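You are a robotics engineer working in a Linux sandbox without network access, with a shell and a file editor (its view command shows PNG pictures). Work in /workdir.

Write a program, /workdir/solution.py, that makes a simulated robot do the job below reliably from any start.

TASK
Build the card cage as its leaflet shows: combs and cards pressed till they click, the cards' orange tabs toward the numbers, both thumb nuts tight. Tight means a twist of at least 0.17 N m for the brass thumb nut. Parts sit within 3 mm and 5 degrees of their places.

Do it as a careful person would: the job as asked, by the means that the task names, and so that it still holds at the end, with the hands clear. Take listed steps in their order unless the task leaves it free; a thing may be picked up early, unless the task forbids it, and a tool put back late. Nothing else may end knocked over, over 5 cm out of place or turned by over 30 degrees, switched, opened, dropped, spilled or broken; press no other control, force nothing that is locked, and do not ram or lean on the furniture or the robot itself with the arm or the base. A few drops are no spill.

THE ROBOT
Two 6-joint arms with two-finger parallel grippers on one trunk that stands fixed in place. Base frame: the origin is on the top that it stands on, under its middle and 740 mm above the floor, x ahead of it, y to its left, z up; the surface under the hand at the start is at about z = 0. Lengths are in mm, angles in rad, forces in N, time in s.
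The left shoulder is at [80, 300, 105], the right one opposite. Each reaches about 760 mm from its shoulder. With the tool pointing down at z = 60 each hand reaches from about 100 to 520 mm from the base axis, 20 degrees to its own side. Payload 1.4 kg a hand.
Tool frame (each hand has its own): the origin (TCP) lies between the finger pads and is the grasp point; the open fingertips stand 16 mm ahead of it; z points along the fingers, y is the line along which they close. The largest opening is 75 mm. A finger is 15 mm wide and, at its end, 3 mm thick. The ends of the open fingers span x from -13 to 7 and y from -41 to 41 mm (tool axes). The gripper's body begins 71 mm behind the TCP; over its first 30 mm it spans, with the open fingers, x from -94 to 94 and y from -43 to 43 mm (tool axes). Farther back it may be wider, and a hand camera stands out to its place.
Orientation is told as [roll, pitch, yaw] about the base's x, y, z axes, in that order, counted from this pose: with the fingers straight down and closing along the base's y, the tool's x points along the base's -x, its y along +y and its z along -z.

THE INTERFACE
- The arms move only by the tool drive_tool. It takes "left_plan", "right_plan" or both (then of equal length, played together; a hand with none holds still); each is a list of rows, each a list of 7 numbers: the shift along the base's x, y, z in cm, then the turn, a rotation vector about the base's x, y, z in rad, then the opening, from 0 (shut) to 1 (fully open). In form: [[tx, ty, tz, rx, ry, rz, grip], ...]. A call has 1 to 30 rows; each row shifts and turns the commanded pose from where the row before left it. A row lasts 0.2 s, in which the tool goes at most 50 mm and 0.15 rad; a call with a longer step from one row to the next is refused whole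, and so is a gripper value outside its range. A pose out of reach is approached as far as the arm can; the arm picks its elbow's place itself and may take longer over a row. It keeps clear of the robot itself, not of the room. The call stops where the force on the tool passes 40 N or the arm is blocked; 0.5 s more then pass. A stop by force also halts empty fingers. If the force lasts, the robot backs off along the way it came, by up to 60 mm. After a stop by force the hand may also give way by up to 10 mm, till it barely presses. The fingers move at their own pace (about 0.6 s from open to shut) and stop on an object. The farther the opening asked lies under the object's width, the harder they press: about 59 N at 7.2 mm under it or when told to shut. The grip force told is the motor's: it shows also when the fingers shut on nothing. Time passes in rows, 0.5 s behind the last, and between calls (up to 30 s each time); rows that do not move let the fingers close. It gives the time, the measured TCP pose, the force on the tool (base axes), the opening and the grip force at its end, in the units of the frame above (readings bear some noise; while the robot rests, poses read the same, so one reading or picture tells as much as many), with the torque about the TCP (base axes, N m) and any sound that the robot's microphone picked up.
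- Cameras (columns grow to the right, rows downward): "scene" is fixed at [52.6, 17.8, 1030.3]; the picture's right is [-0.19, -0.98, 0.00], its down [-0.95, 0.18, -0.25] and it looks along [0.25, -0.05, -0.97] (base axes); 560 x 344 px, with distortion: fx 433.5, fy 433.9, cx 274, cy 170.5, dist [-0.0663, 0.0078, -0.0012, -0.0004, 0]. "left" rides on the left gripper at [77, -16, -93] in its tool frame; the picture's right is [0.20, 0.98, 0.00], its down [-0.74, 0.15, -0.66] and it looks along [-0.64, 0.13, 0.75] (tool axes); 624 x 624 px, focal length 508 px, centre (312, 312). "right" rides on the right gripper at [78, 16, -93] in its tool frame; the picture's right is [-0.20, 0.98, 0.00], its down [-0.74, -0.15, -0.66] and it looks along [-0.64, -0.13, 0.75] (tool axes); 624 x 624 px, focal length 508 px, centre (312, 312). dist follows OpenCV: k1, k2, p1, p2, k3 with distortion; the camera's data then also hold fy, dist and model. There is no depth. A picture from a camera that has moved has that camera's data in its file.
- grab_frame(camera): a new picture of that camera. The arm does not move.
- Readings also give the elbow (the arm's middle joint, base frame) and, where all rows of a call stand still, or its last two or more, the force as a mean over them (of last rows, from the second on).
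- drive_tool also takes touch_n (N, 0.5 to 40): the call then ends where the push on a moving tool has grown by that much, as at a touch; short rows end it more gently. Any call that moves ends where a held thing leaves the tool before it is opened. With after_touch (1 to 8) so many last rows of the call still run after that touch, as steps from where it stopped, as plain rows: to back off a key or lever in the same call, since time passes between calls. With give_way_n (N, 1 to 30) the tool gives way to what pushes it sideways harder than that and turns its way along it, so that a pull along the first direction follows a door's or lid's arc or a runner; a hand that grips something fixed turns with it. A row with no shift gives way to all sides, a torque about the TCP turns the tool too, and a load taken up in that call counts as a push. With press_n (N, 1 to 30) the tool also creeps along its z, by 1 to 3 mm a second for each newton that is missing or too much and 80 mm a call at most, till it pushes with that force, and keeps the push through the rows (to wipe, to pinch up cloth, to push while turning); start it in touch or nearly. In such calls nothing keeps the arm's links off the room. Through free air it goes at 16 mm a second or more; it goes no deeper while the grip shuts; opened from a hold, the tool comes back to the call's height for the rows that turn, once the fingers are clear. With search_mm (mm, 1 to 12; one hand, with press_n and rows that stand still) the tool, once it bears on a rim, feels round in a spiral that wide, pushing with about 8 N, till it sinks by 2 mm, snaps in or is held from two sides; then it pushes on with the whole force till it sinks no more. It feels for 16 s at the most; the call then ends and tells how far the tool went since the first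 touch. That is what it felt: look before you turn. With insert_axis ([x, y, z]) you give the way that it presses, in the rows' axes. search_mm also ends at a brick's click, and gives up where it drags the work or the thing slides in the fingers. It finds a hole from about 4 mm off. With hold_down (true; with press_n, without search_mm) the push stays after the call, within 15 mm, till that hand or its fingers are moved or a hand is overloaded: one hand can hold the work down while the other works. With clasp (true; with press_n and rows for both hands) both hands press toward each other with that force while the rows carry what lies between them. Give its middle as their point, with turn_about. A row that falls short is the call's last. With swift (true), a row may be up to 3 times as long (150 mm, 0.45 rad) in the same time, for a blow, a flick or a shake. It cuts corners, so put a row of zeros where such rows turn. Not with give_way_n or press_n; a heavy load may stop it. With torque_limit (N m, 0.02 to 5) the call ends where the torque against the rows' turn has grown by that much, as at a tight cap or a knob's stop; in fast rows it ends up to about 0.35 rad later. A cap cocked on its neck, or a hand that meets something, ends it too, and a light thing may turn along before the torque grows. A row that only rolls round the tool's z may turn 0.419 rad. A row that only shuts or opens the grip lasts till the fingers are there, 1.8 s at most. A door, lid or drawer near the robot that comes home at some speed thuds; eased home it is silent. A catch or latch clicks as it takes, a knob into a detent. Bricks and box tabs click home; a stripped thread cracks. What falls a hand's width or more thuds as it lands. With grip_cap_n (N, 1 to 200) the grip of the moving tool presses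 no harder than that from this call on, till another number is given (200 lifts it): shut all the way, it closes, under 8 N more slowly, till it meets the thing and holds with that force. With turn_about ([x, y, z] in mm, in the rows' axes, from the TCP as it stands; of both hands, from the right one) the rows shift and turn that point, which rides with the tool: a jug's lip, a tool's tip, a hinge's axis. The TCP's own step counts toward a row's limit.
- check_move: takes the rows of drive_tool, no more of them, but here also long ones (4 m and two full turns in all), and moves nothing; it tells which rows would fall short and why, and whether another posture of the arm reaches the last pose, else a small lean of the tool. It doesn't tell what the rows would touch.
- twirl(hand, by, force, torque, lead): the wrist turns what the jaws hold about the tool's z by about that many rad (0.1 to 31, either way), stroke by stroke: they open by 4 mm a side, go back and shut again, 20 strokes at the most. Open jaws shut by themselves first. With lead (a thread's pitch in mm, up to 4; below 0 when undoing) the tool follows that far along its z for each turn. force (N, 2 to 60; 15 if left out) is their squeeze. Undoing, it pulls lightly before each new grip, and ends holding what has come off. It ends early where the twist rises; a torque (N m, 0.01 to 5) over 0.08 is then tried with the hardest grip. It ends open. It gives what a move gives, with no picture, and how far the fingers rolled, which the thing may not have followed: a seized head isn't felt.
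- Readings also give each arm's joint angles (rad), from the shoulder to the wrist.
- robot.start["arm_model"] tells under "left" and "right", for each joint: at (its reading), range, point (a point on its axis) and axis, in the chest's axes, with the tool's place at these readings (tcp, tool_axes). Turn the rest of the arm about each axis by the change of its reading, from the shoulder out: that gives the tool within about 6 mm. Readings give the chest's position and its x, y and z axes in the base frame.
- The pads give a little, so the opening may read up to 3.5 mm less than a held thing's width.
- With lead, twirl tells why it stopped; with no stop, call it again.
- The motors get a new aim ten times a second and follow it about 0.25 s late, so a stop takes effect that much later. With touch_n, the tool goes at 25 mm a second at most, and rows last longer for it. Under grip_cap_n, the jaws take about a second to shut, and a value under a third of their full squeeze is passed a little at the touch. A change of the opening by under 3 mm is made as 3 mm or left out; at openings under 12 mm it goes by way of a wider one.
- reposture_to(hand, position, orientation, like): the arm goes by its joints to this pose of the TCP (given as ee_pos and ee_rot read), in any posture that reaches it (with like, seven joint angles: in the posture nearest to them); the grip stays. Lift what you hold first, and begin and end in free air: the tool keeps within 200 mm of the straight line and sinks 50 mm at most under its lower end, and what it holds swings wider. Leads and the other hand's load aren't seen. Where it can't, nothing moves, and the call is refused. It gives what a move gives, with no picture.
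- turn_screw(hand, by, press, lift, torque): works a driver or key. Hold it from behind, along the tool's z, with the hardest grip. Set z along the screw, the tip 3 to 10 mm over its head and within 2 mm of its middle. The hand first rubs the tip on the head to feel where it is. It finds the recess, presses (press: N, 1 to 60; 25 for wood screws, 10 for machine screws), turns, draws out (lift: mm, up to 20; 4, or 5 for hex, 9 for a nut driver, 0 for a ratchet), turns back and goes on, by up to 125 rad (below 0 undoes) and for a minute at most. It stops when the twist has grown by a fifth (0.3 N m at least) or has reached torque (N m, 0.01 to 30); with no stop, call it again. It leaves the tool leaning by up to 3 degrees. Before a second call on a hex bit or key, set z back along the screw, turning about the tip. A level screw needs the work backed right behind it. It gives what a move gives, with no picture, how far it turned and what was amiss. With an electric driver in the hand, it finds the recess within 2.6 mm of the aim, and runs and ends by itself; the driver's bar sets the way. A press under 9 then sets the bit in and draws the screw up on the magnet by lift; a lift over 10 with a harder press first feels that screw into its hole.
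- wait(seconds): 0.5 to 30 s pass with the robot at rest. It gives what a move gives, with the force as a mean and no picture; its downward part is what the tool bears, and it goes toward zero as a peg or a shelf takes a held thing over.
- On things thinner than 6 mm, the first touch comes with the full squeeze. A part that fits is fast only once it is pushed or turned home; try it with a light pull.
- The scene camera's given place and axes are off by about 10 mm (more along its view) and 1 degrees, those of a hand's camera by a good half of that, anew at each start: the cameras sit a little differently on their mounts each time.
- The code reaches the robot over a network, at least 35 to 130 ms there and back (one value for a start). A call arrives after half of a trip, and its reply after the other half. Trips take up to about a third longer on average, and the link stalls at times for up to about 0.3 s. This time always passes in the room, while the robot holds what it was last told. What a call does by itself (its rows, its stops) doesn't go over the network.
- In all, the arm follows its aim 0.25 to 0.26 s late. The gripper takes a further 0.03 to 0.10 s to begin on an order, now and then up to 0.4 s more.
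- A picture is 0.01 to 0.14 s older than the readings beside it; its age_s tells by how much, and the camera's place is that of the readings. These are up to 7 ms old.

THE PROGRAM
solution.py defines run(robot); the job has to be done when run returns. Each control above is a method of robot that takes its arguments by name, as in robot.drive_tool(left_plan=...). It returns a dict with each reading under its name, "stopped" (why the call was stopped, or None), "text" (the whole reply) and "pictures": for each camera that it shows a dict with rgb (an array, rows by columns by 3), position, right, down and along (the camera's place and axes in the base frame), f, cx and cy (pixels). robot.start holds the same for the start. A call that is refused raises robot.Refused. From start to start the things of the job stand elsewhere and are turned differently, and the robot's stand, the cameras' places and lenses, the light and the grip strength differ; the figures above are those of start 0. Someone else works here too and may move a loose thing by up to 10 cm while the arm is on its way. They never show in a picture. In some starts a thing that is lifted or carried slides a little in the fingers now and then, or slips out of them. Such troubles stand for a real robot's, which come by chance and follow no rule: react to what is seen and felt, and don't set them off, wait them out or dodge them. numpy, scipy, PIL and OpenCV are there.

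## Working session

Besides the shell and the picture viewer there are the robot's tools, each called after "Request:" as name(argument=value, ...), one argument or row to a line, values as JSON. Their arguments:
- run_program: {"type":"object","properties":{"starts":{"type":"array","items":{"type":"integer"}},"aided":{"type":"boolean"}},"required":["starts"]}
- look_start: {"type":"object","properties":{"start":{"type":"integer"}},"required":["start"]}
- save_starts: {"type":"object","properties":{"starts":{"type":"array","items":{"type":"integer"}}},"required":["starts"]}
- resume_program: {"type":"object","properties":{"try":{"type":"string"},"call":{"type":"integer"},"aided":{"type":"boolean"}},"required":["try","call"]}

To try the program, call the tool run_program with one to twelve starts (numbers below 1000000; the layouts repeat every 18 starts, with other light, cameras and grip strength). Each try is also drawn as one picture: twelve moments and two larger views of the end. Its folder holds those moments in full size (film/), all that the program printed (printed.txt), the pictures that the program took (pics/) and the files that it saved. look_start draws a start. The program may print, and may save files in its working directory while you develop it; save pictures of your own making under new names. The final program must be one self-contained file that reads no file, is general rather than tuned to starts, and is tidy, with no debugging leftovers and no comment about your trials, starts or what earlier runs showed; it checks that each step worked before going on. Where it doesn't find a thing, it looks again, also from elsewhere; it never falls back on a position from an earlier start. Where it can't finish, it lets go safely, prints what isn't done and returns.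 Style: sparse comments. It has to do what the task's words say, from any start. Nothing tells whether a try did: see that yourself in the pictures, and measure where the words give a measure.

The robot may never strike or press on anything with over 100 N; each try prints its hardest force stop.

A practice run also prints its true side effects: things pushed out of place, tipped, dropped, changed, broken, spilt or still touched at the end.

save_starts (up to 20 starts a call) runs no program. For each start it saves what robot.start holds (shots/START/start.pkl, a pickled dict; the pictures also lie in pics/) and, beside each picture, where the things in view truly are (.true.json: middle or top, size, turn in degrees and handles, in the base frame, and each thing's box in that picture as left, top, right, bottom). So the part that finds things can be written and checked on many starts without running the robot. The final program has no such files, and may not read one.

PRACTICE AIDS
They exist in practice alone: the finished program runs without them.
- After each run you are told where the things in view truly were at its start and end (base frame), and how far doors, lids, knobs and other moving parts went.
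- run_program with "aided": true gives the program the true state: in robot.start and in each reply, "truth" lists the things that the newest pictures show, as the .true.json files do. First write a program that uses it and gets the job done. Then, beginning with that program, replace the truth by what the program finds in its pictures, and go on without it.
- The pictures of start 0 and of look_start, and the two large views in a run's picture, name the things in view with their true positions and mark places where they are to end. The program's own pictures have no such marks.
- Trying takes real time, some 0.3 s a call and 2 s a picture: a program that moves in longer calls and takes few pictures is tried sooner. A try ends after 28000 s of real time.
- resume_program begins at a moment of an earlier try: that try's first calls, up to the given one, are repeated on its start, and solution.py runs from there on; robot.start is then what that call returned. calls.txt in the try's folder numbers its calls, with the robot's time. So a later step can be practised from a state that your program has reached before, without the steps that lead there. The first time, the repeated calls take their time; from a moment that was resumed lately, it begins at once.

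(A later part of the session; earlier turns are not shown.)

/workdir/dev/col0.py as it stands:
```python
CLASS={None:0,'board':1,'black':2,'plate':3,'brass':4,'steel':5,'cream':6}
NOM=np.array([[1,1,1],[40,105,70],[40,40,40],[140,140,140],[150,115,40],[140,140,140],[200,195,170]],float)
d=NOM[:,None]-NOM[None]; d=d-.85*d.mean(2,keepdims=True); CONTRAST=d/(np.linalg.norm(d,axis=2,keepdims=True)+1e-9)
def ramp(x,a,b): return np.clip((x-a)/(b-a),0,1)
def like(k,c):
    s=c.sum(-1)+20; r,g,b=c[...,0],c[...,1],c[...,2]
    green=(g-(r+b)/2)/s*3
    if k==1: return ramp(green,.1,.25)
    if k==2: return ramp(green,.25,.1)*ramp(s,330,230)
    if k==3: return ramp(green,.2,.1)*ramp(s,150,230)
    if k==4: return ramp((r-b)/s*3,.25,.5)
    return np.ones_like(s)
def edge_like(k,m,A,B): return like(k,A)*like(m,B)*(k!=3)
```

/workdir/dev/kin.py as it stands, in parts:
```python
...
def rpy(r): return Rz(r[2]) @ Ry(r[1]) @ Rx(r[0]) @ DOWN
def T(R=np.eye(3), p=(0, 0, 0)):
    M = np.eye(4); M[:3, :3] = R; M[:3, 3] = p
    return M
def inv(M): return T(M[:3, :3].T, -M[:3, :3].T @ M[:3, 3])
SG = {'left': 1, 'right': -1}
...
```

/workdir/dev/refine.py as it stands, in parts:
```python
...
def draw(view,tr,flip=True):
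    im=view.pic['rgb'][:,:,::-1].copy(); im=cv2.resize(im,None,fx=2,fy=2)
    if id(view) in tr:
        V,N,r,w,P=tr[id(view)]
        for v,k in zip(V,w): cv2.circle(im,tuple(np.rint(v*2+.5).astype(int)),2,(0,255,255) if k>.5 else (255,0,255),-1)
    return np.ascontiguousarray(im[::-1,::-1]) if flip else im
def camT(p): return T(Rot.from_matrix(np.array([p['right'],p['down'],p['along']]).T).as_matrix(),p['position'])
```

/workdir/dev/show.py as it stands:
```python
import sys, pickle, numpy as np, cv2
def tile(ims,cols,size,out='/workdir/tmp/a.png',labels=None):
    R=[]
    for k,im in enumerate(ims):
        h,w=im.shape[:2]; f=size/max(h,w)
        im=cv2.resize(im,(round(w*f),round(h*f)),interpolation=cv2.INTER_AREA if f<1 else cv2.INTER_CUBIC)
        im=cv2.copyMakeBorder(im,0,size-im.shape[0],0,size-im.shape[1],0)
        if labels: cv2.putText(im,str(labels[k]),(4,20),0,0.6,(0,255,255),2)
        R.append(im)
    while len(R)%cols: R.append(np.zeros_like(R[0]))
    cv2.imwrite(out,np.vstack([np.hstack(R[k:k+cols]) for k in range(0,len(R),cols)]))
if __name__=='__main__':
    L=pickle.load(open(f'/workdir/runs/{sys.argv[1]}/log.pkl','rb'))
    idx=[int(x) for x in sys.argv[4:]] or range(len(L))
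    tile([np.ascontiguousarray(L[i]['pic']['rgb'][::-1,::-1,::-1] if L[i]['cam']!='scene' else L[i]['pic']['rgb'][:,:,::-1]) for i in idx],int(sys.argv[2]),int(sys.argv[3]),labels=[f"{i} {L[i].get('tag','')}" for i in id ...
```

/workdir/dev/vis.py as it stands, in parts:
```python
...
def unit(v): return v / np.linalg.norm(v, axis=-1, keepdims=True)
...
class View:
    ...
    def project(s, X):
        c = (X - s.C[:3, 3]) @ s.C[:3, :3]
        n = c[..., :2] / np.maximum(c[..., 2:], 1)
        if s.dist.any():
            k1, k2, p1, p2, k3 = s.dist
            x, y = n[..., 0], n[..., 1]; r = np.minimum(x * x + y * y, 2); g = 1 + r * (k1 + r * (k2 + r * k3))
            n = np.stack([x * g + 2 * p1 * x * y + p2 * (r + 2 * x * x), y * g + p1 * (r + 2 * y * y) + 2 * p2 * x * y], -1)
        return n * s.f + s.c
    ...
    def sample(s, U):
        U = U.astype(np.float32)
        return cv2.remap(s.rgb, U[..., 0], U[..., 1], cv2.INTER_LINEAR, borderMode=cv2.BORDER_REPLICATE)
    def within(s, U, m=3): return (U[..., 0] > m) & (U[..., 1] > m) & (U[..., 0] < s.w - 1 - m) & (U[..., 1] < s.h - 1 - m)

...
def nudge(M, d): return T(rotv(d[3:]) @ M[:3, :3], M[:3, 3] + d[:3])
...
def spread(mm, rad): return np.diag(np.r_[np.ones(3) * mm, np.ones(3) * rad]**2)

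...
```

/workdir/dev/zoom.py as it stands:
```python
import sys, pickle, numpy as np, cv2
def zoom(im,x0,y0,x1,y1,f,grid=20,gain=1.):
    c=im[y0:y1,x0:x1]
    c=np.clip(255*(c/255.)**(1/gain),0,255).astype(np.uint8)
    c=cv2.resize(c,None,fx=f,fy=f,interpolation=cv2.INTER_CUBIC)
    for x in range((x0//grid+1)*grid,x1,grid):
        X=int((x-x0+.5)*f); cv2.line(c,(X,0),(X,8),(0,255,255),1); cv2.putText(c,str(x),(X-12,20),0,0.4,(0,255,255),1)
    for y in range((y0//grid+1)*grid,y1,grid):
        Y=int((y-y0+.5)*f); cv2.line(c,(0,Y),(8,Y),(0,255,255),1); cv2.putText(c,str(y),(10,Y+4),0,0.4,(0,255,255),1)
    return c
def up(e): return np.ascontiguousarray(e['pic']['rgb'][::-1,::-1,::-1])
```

View /workdir/tmp/a.png

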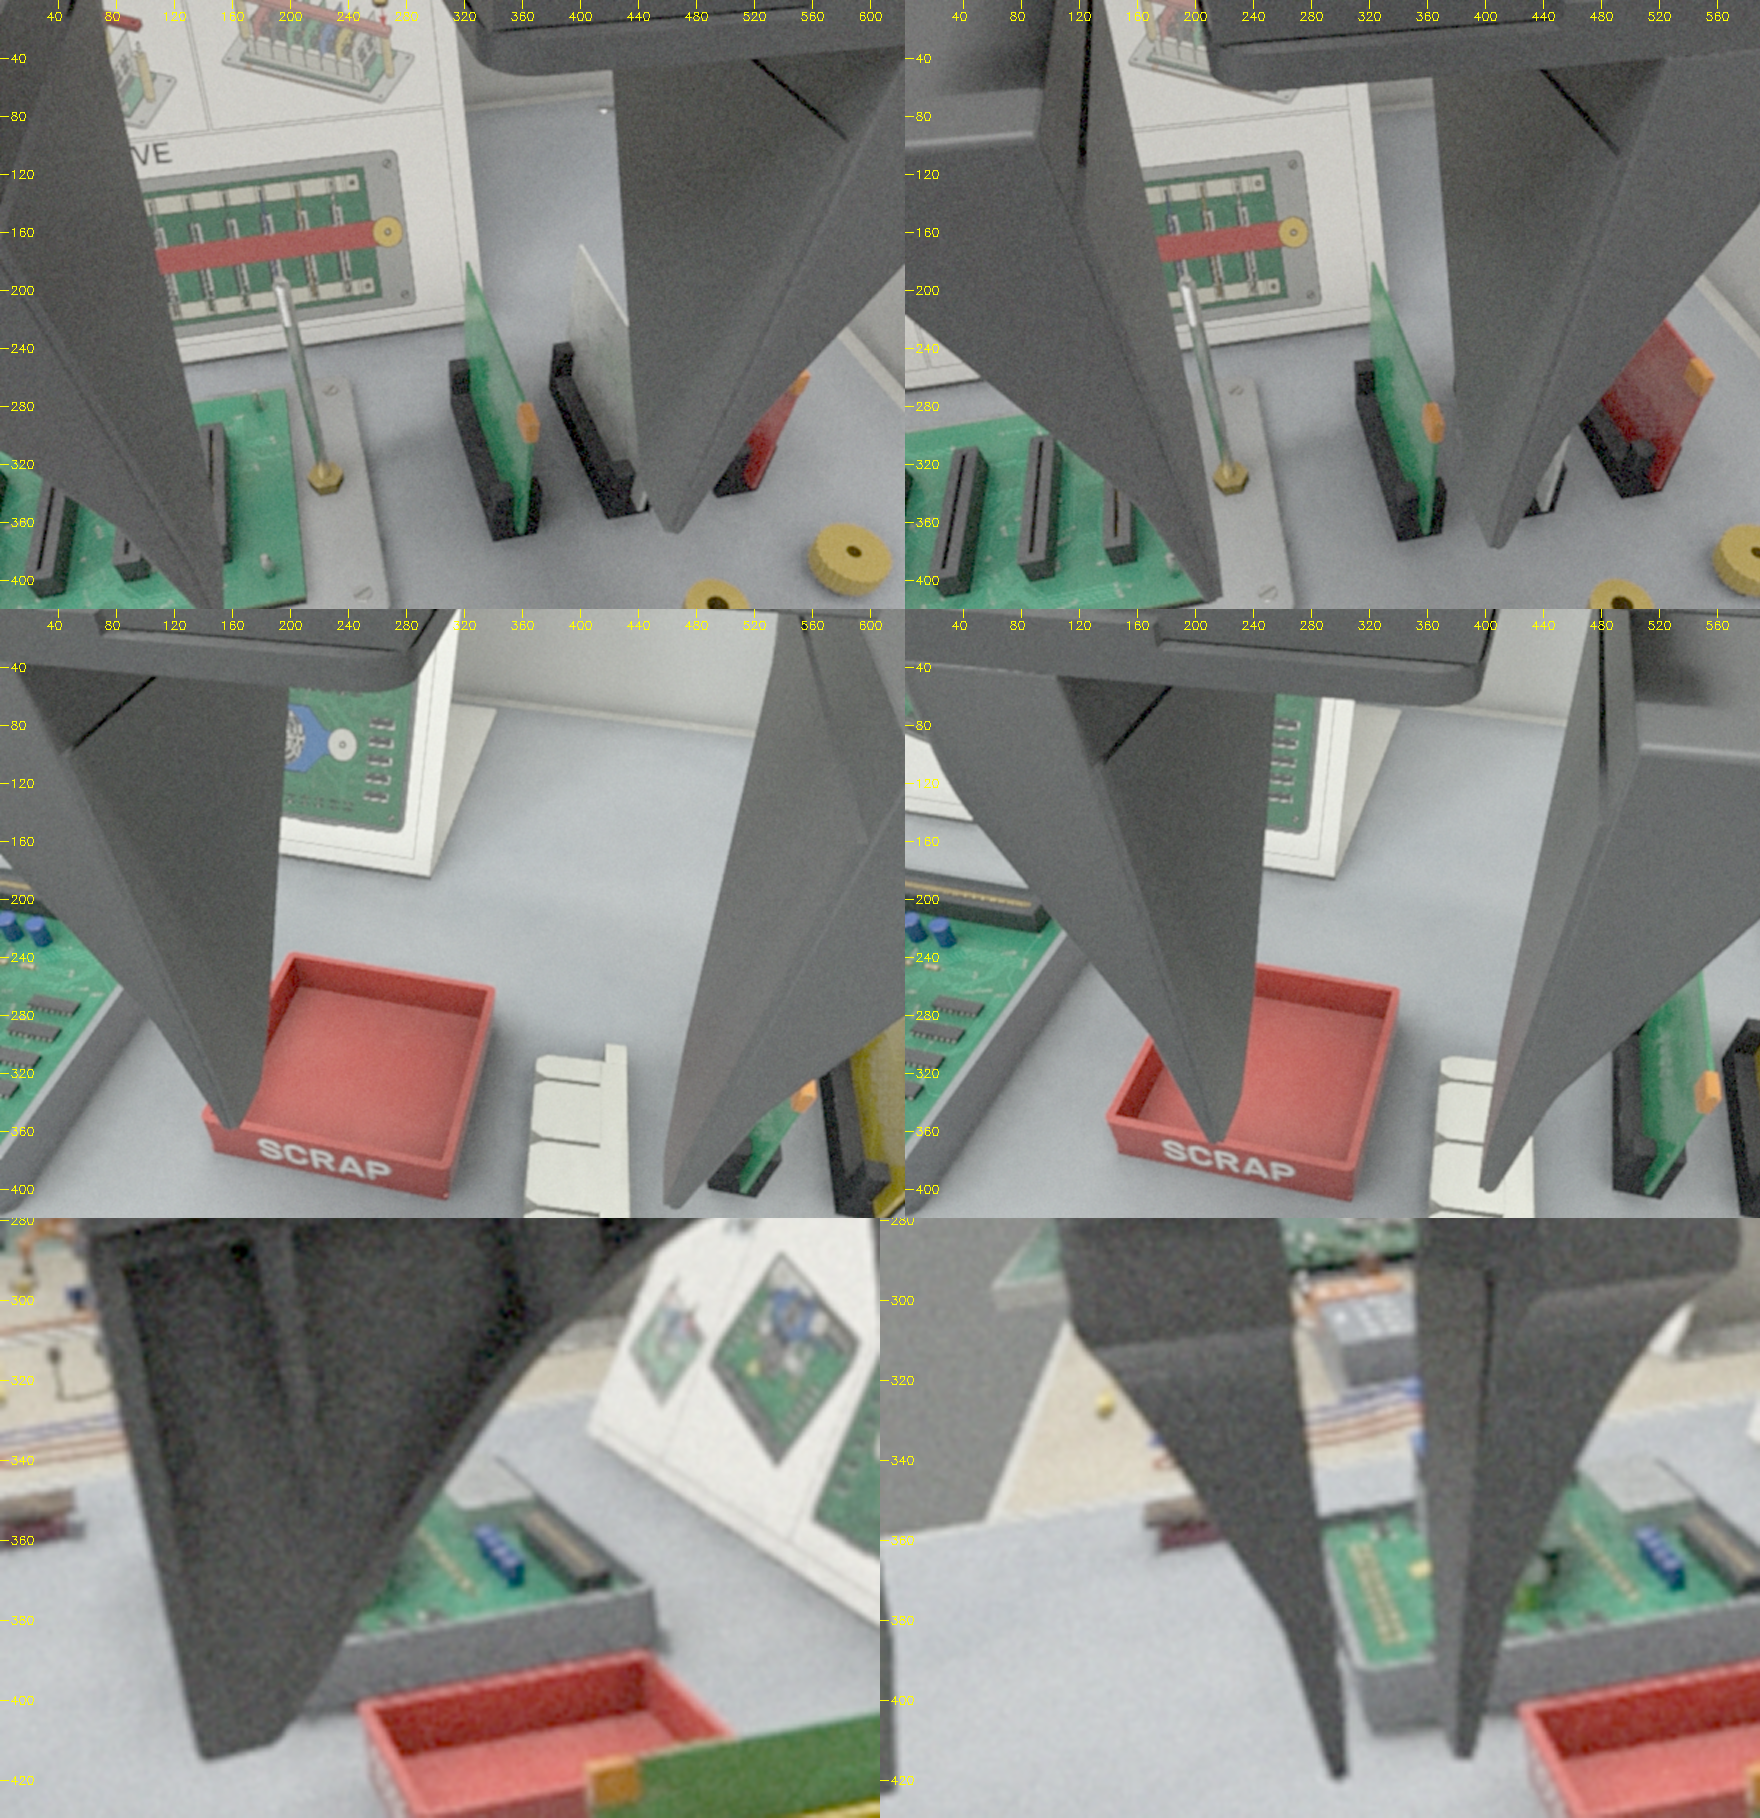

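```bash
cd /workdir/dev; cat > t6.py <<'EOF'
import pickle,time,sys
exec(''.join(open(f).read() for f in ('kin.py','col0.py','vis.py','refine.py')))
from show import tile
from scipy.sparse import lil_matrix
np.set_printoptions(precision=2,suppress=True,linewidth=200)
def mount(side):
    s=SG[side]; R=np.array([[.203*s,.979,0],[-.7385,.153*s,-.657],[-.643,.133*s,.754]]).T
    return T(Rot.from_matrix(R).as_matrix(),[77.5,-16.3*s,-93.3])
groups=[]
for i in range(18):
    s=pickle.load(open(f'../shots/{i}/start.pkl','rb'))
    for side in SG: groups.append((side,[(s['pictures'][side],75.)],inv(T(rpy(s[side+'_ee_rot']),s[side+'_ee_pos']))@camT(s['pictures'][side]),i))
L=pickle.load(open('../runs/004_start5/log.pkl','rb'))
for e in L[:12]:
    w=e['o'][e['side']+'_grip_width']
    if w>40: groups[10+(e['side']=='right')][1].append((e['pic'],w))
def verts(g):
    xf2,yi2,xf0,xn0,t0,xn1,t1,z1,xn2,t2,yi0,zf=g
    return np.array([[xf2,yi2,-35],[xf0,yi0,zf],[xn0,yi0,16],[xn0,t0,16],[xn1,t1,z1],[xn2,t2,-35]])
NS=[40,5,2,12,24]
def pts(g,w):
    V=verts(g); P=[];D=[]
    for k,n in enumerate(NS):
        f=((np.arange(n)+1)/(n+1))[:,None]; P.append(V[k]*(1-f)+V[k+1]*f); D.append(np.tile(unit(V[k+1]-V[k]),(n,1)))
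    P=np.vstack(P)+[0,w/2,0]; D=np.vstack(D)
    return np.vstack([P,P*[1,-1,1]]),np.vstack([D,-D*[1,-1,1]])
g=np.array([-38,3,-5,5,2.5,6,5,-1,9,17,0,16.]); X=np.zeros((len(groups),6))
def cam(k,x): return nudge(groups[k][2],x)
views=[[View(p,G[2]) for p,w in G[1]] for G in groups]
def measure(k,R):
    out=[]
    for v,(p,w) in zip(views[k],groups[k][1]):
        v.C=cam(k,X[k]); P,D=pts(g,w); U=v.project(P); t=unit(v.project(P+.3*D)-U); N=np.stack([-t[:,1],t[:,0]],1)
        c=v.project(np.array([[-8,w/2+5,-15],[-8,-w/2-5,-15]])); n=len(P)//2
        if ((U[n//3]-c[0])@N[n//3])<0: N=-N
        ts=np.arange(-R-3,R+4); Pr=v.sample(U[:,None]+ts[None,:,None]*N[:,None]).mean(2)
        gr=Pr[:,2:]-Pr[:,:-2]; a,b,c=gr[:,1:-3],gr[:,2:-2],gr[:,3:-1]
        q=(b>=a)&(b>c)&(b>6)&(Pr[:,:-6]<100); q=q*b/(b+15)*v.within(U,5)[:,None]
        out.append((U,N,ts[3:-3]+np.clip(.5*(a-c)/np.minimum(a-2*b+c,-1e-6),-.5,.5),q))
    return out
for k in range(len(groups)):
    U,N,t,q=measure(k,70)[0]; q=cv2.GaussianBlur(cv2.dilate(q,np.ones((1,5))),(0,1),3)
    S=np.stack(np.meshgrid(np.arange(-48,49,2),np.arange(-48,49,2)),-1).reshape(-1,2)
    s=S[q[np.arange(len(U))[None],np.rint(S@N.T).astype(int)+70].mean(1).argmax()]
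    X[k,:3]=-groups[k][2][:3,:2]@s*125/508
for R,sig in ((20,10),(16,7),(12,5),(8,3),(6,2),(4,1.2),(3,.8),(3,.7),(3,.7)):
    ng=len(g); H=np.zeros((ng+6*len(X),)*2); b=np.zeros(len(H)); allr=[]
    H[:ng,:ng]+=np.eye(ng)*.05; H[10,10]+=0
    for k in range(len(groups)):
        sl=slice(ng+6*k,ng+6*k+6); W=np.linalg.inv(spread(4,.007)); H[sl,sl]+=W; b[sl]-=W@X[k]
        for (U,N,t,q),v,(p,w) in zip(measure(k,R),views[k],groups[k][1]):
            ww=q*np.exp(-.5*(t/sig)**2); r=(ww*t).sum(1)/(ww.sum(1)+1e-9); ww=ww.sum(1)/(ww.sum(1)+.15)/(1+sig*sig/2); allr+=list(r[ww>.5*ww.max()])
            J=np.zeros((len(U),ng+6))
            for j in range(ng): J[:,j]=((v.project(pts(g+np.eye(ng)[j]*.01,w)[0])-U)*N).sum(1)/.01
            P=pts(g,w)[0]
            for j in range(6):
                v.C=cam(k,X[k]+np.eye(6)[j]*1e-4); J[:,ng+j]=((v.project(P)-U)*N).sum(1)/1e-4
            v.C=cam(k,X[k]); idx=np.r_[:ng,ng+6*k:ng+6*k+6]
            H[np.ix_(idx,idx)]+=(J.T*ww)@J; b[idx]+=(J.T*ww)@r
    d=np.linalg.solve(H,b); g+=d[:ng]; X+=d[ng:].reshape(-1,6); print(g,len(allr),np.std(allr).round(2))
print('sd',np.sqrt(np.diag(np.linalg.inv(H)))[:ng+6]); print(verts(g)); print(X.mean(0),X[:,:3].std(0),np.degrees(X[:,3:].std(0)),np.abs(X[:,:3]).max(0)); print(X[10],X[11],X[0],X[1])
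ims=[]
for k in (0,1,10,11,17,19):
    v=views[k][-1]; U=v.project(pts(g,groups[k][1][-1][1])[0]); ims.append(draw(v,{id(v):(U,0,0,np.ones(len(U)),0)})[100:900])
cv2.imwrite('../tmp/a.png',cv2.resize(np.vstack([np.hstack(ims[k:k+2]) for k in (0,2,4)]),None,fx=.6,fy=.6,interpolation=cv2.INTER_AREA))
EOF
python3 t6.py
```

```text
[-46.87   1.99  -6.51   5.23   3.87   5.68   6.78  -3.12   7.53  17.34   0.3   14.72] 6217 6.5
[-49.27   2.    -7.13   6.14   3.19   6.41   7.22  -7.62   7.19  17.2    0.05  13.95] 6515 2.51
[-50.2    2.18  -6.83   6.45   3.01   6.76   7.67 -10.49   7.05  17.42  -0.04  14.17] 6489 1.41
[-50.62   2.29  -6.37   6.75   2.9    6.88   7.74 -10.98   7.06  17.58  -0.14  14.61] 6442 0.86
[-50.68   2.3   -6.16   6.91   2.84   6.96   7.63 -10.8    7.08  17.63  -0.19  14.79] 6388 0.6
[-50.73   2.29  -6.05   7.01   2.8    7.02   7.56 -10.72   7.14  17.59  -0.22  14.93] 6300 0.5
[-50.84   2.3   -6.02   7.07   2.77   7.05   7.53 -10.64   7.13  17.62  -0.25  14.99] 6201 0.44
[-50.92   2.31  -6.03   7.1    2.75   7.05   7.51 -10.57   7.11  17.65  -0.28  14.99] 6135 0.41
[-50.95   2.31  -6.05   7.11   2.74   7.05   7.5  -10.54   7.1   17.66  -0.29  14.98] 6136 0.41
sd [0.7  0.07 0.67 0.66 0.08 0.65 0.09 0.25 0.66 0.22 0.07 0.18 0.69 0.52 0.36 0.   0.   0.  ]
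[[-50.95   2.31 -35.  ]
 [ -6.05  -0.29  14.98]
 [  7.11  -0.29  16.  ]
 [  7.11   2.74  16.  ]
 [  7.05   7.5  -10.54]
 [  7.1   17.66 -35.  ]]
[ 0.    0.06  1.87 -0.    0.    0.  ] [4.67 3.41 5.05] [0.32 0.27 0.3 ] [10.78  7.89 15.55]
[-2.64 -0.81  2.23 -0.    0.   -0.  ] [-7.14 -1.36  3.23  0.    0.01  0.01] [ 1.72 -5.61 -7.38 -0.    0.    0.01] [ 0.41 -0.22  1.61 -0.01  0.01 -0.  ]
```

View /workdir/tmp/a.png

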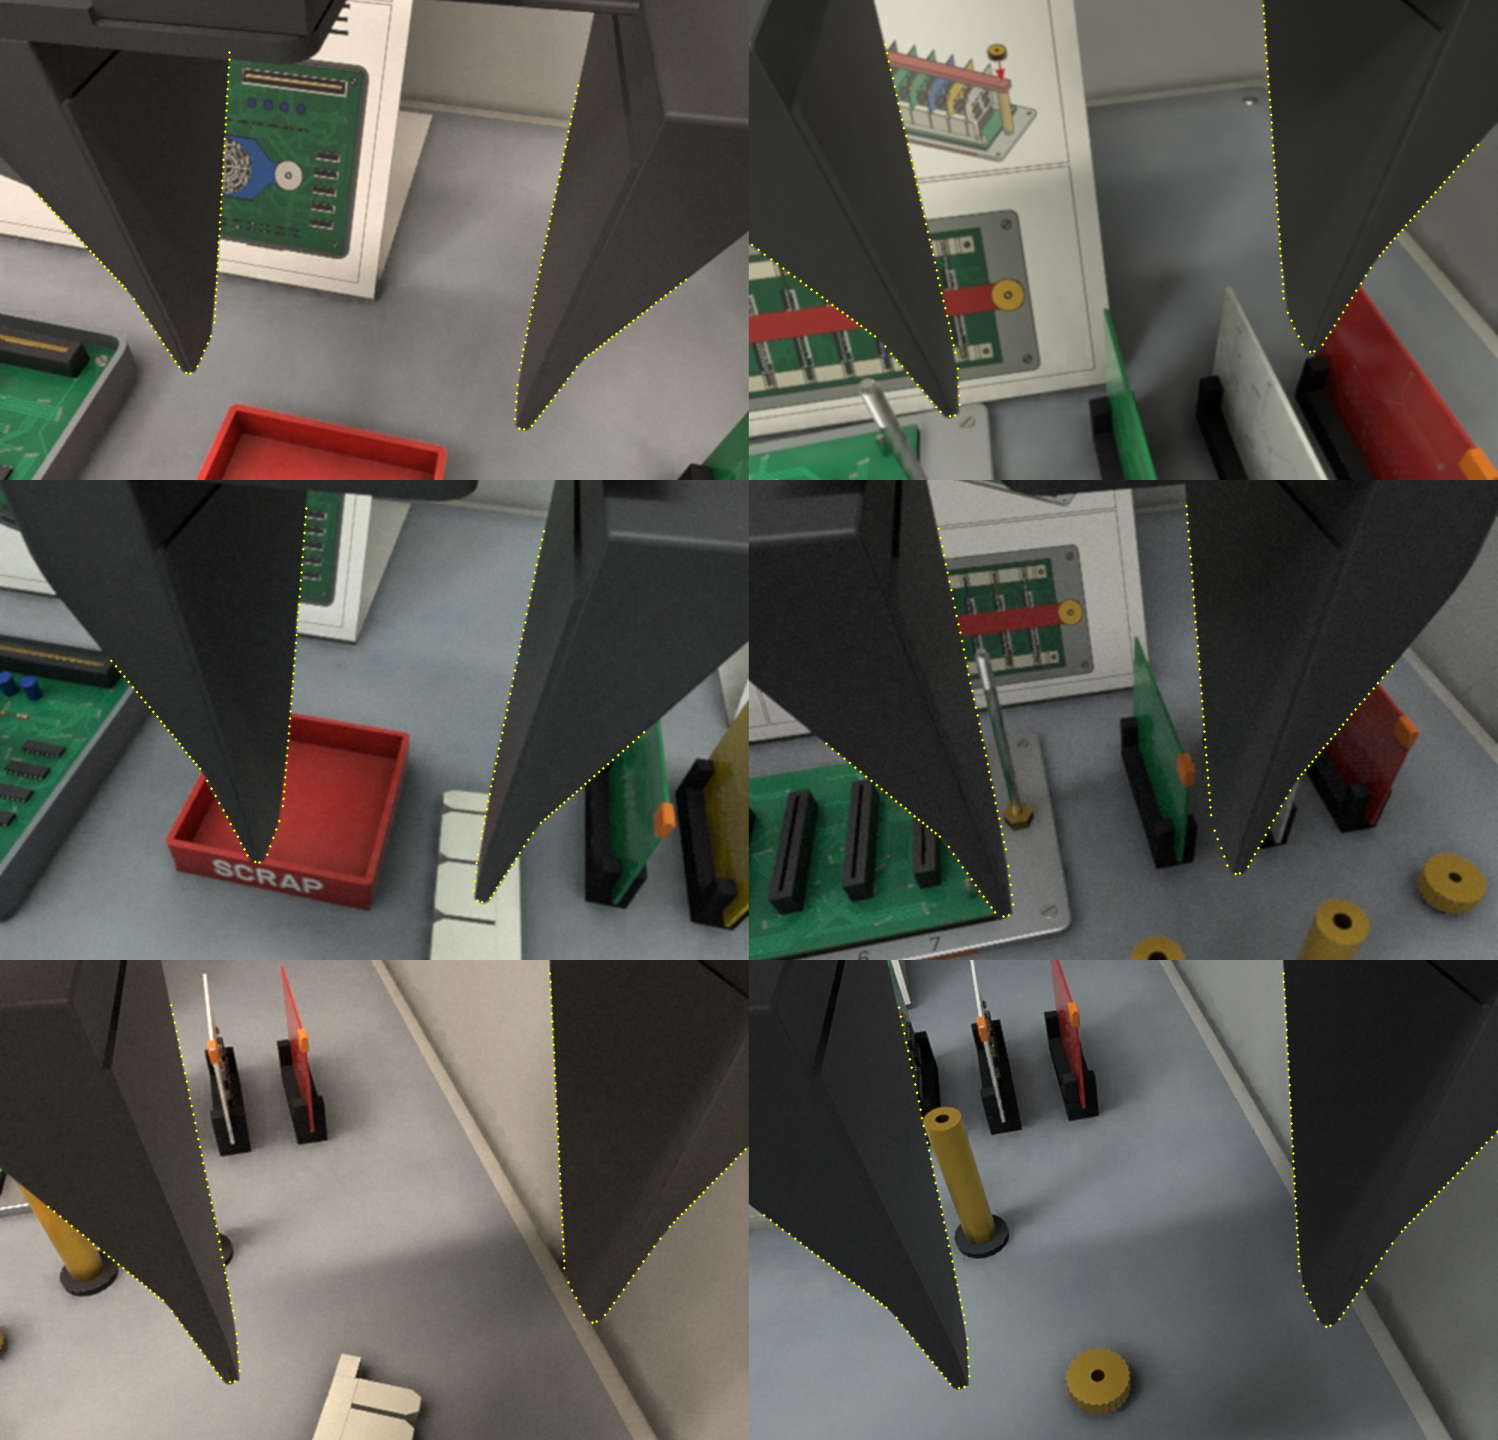

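```bash
cd /workdir
cd dev; python3 -c "
import pickle,numpy as np
np.set_printoptions(precision=2,suppress=True,linewidth=200)
for i in range(18):
    s=pickle.load(open(f'../shots/{i}/start.pkl','rb')); o=''
    for c in ('left','right','scene'):
        im=s['pictures'][c]['rgb'].astype(float)
        if c=='scene':
            p=s['pictures'][c]; X=np.array([[x,y,0] for x in range(100,200,10) for y in range(60,200,10)])-p['position']; u=(X@p['right']/(X@p['along'])*p['f']+p['cx']).astype(int); v=(X@p['down']/(X@p['along'])*p['f']+p['cy']).astype(int); t=np.median(im[v.clip(0,343),u],0); o+=f' | {t}'
        else:
            t=np.median(im[240:300,240:380].reshape(-1,3),0); f=np.median(im[470:540,(60 if c=='right' else 490):(140 if c=='right' else 560)].reshape(-1,3),0); o+=f' | {t} {f} n{np.std(im[500:520,100:130,1] if c==\"right\" else im[480:500,500:530,1]):.1f}'
    print(i,o.replace('.',''))
"; python3 -c "
from zoom import *
L=pickle.load(open('../runs/003_start0/log.pkl','rb')); K=pickle.load(open('../runs/005_start5/log.pkl','rb'))
a=zoom(up(L[18]),200,200,624,400,4,gain=1.2); b=zoom(up(K[0]),190,430,402,610,4,gain=1.6); c=zoom(up(L[34]),170,230,460,440,2.92,gain=1.6)
c=cv2.copyMakeBorder(c,0,720-c.shape[0],0,848-c.shape[1],0)
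cv2.imwrite('../tmp/a.png',np.vstack([a,np.hstack([b,c])]))"
```

```text
0  | [127 123 120] [35 32 29] n16 | [82 86 83] [43 43 40] n25 | [1575 1635 163 ]
1  | [102 101 102] [27 26 25] n19 | [77 74 73] [35 32 30] n20 | [145 141 140]
2  | [141 140 142] [35 34 33] n28 | [97 89 87] [39 36 32] n18 | [165  166  1735]
3  | [ 99 102 102] [28 28 26] n22 | [75 76 76] [40 39 36] n22 | [154  1555 154 ]
4  | [134 122 119] [44 38 34] n30 | [92 94 96] [48 50 50] n29 | [1725 1715 172 ]
5  | [107 115 116] [28 29 28] n22 | [80 86 86] [36 37 35] n29 | [177 181 180]
6  | [92 94 96] [24 24 22] n17 | [77 74 73] [42 40 38] n22 | [147 143 138]
7  | [113 116 116] [32 32 30] n11 | [82 77 73] [38 36 33] n39 | [140 136 133]
8  | [130 127 109] [40 37 32] n17 | [131 125 118] [38 34 30] n23 | [171  1705 165 ]
9  | [41 42 39] [51 52 50] n11 | [ 98 104 105] [24 25 23] n15 | [133 144 146]
10  | [85 85 81] [42 40 37] n26 | [80 79 75] [39 37 32] n13 | [1435 140  130 ]
11  | [23 38 35] [23 23 22] n25 | [77 77 75] [24 22 20] n11 | [113 127 136]
12  | [88 88 86] [29 28 25] n08 | [78 75 73] [30 29 27] n09 | [153  1465 140 ]
13  | [126 117 112] [36 33 29] n17 | [71 68 66] [40 40 39] n27 | [181 185 187]
14  | [97 95 91] [32 30 27] n10 | [94 92 90] [27 25 22] n24 | [142 139 140]
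15  | [101 109 120] [26 27 29] n08 | [86 88 95] [41 42 44] n42 | [162 165 174]
16  | [102 102 103] [25 24 23] n10 | [96 86 86] [54 54 53] n33 | [167 176 180]
17  | [83 86 89] [22 22 21] n15 | [98 99 99] [50 49 48] n70 | [177 175 182]
```

View /workdir/tmp/a.png

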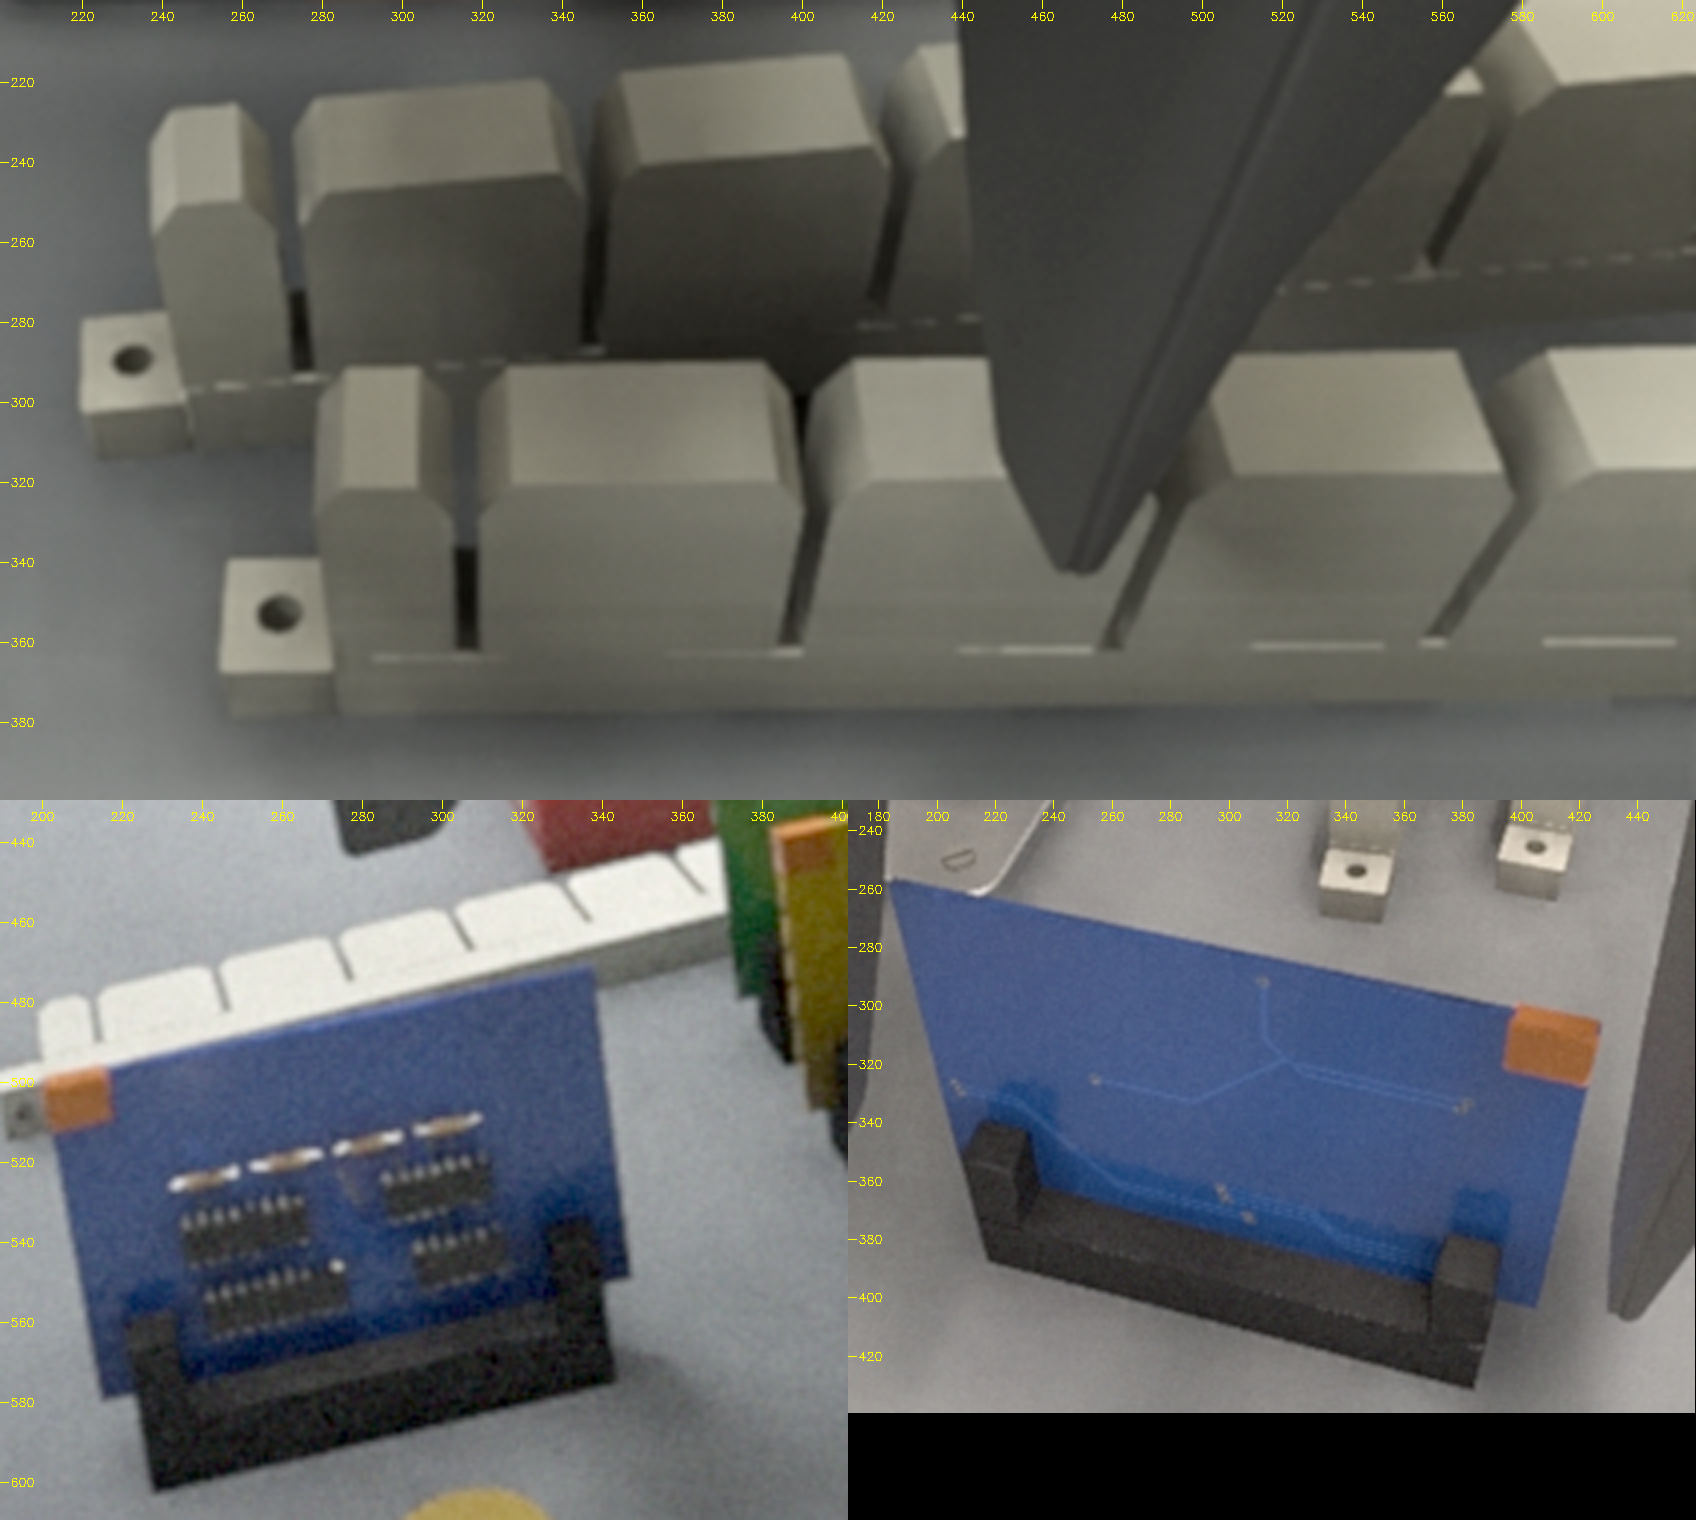

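```bash
cd /workdir; ls; ls dev; wc -l dev/*.py; ls runs
```

```text
dev
pics
runs
shots
solution.py
start0
tmp
arm0.py
ba0.py
col0.py
e1.py
e2.py
e3.py
kin.py
kin0.py
mod0.py
refine.py
show.py
t1.py
t2.py
t3.py
t4.py
t5.py
t6.py
vis.py
zoom.py
   38 dev/arm0.py
   30 dev/ba0.py
   13 dev/col0.py
   10 dev/e1.py
   36 dev/e2.py
   26 dev/e3.py
   44 dev/kin.py
   17 dev/kin0.py
    5 dev/mod0.py
   44 dev/refine.py
   15 dev/show.py
   23 dev/t1.py
   28 dev/t2.py
   17 dev/t3.py
   22 dev/t4.py
   41 dev/t5.py
   65 dev/t6.py
  166 dev/vis.py
   11 dev/zoom.py
  651 total
002_start0
003_start0
004_start5
005_start5
```

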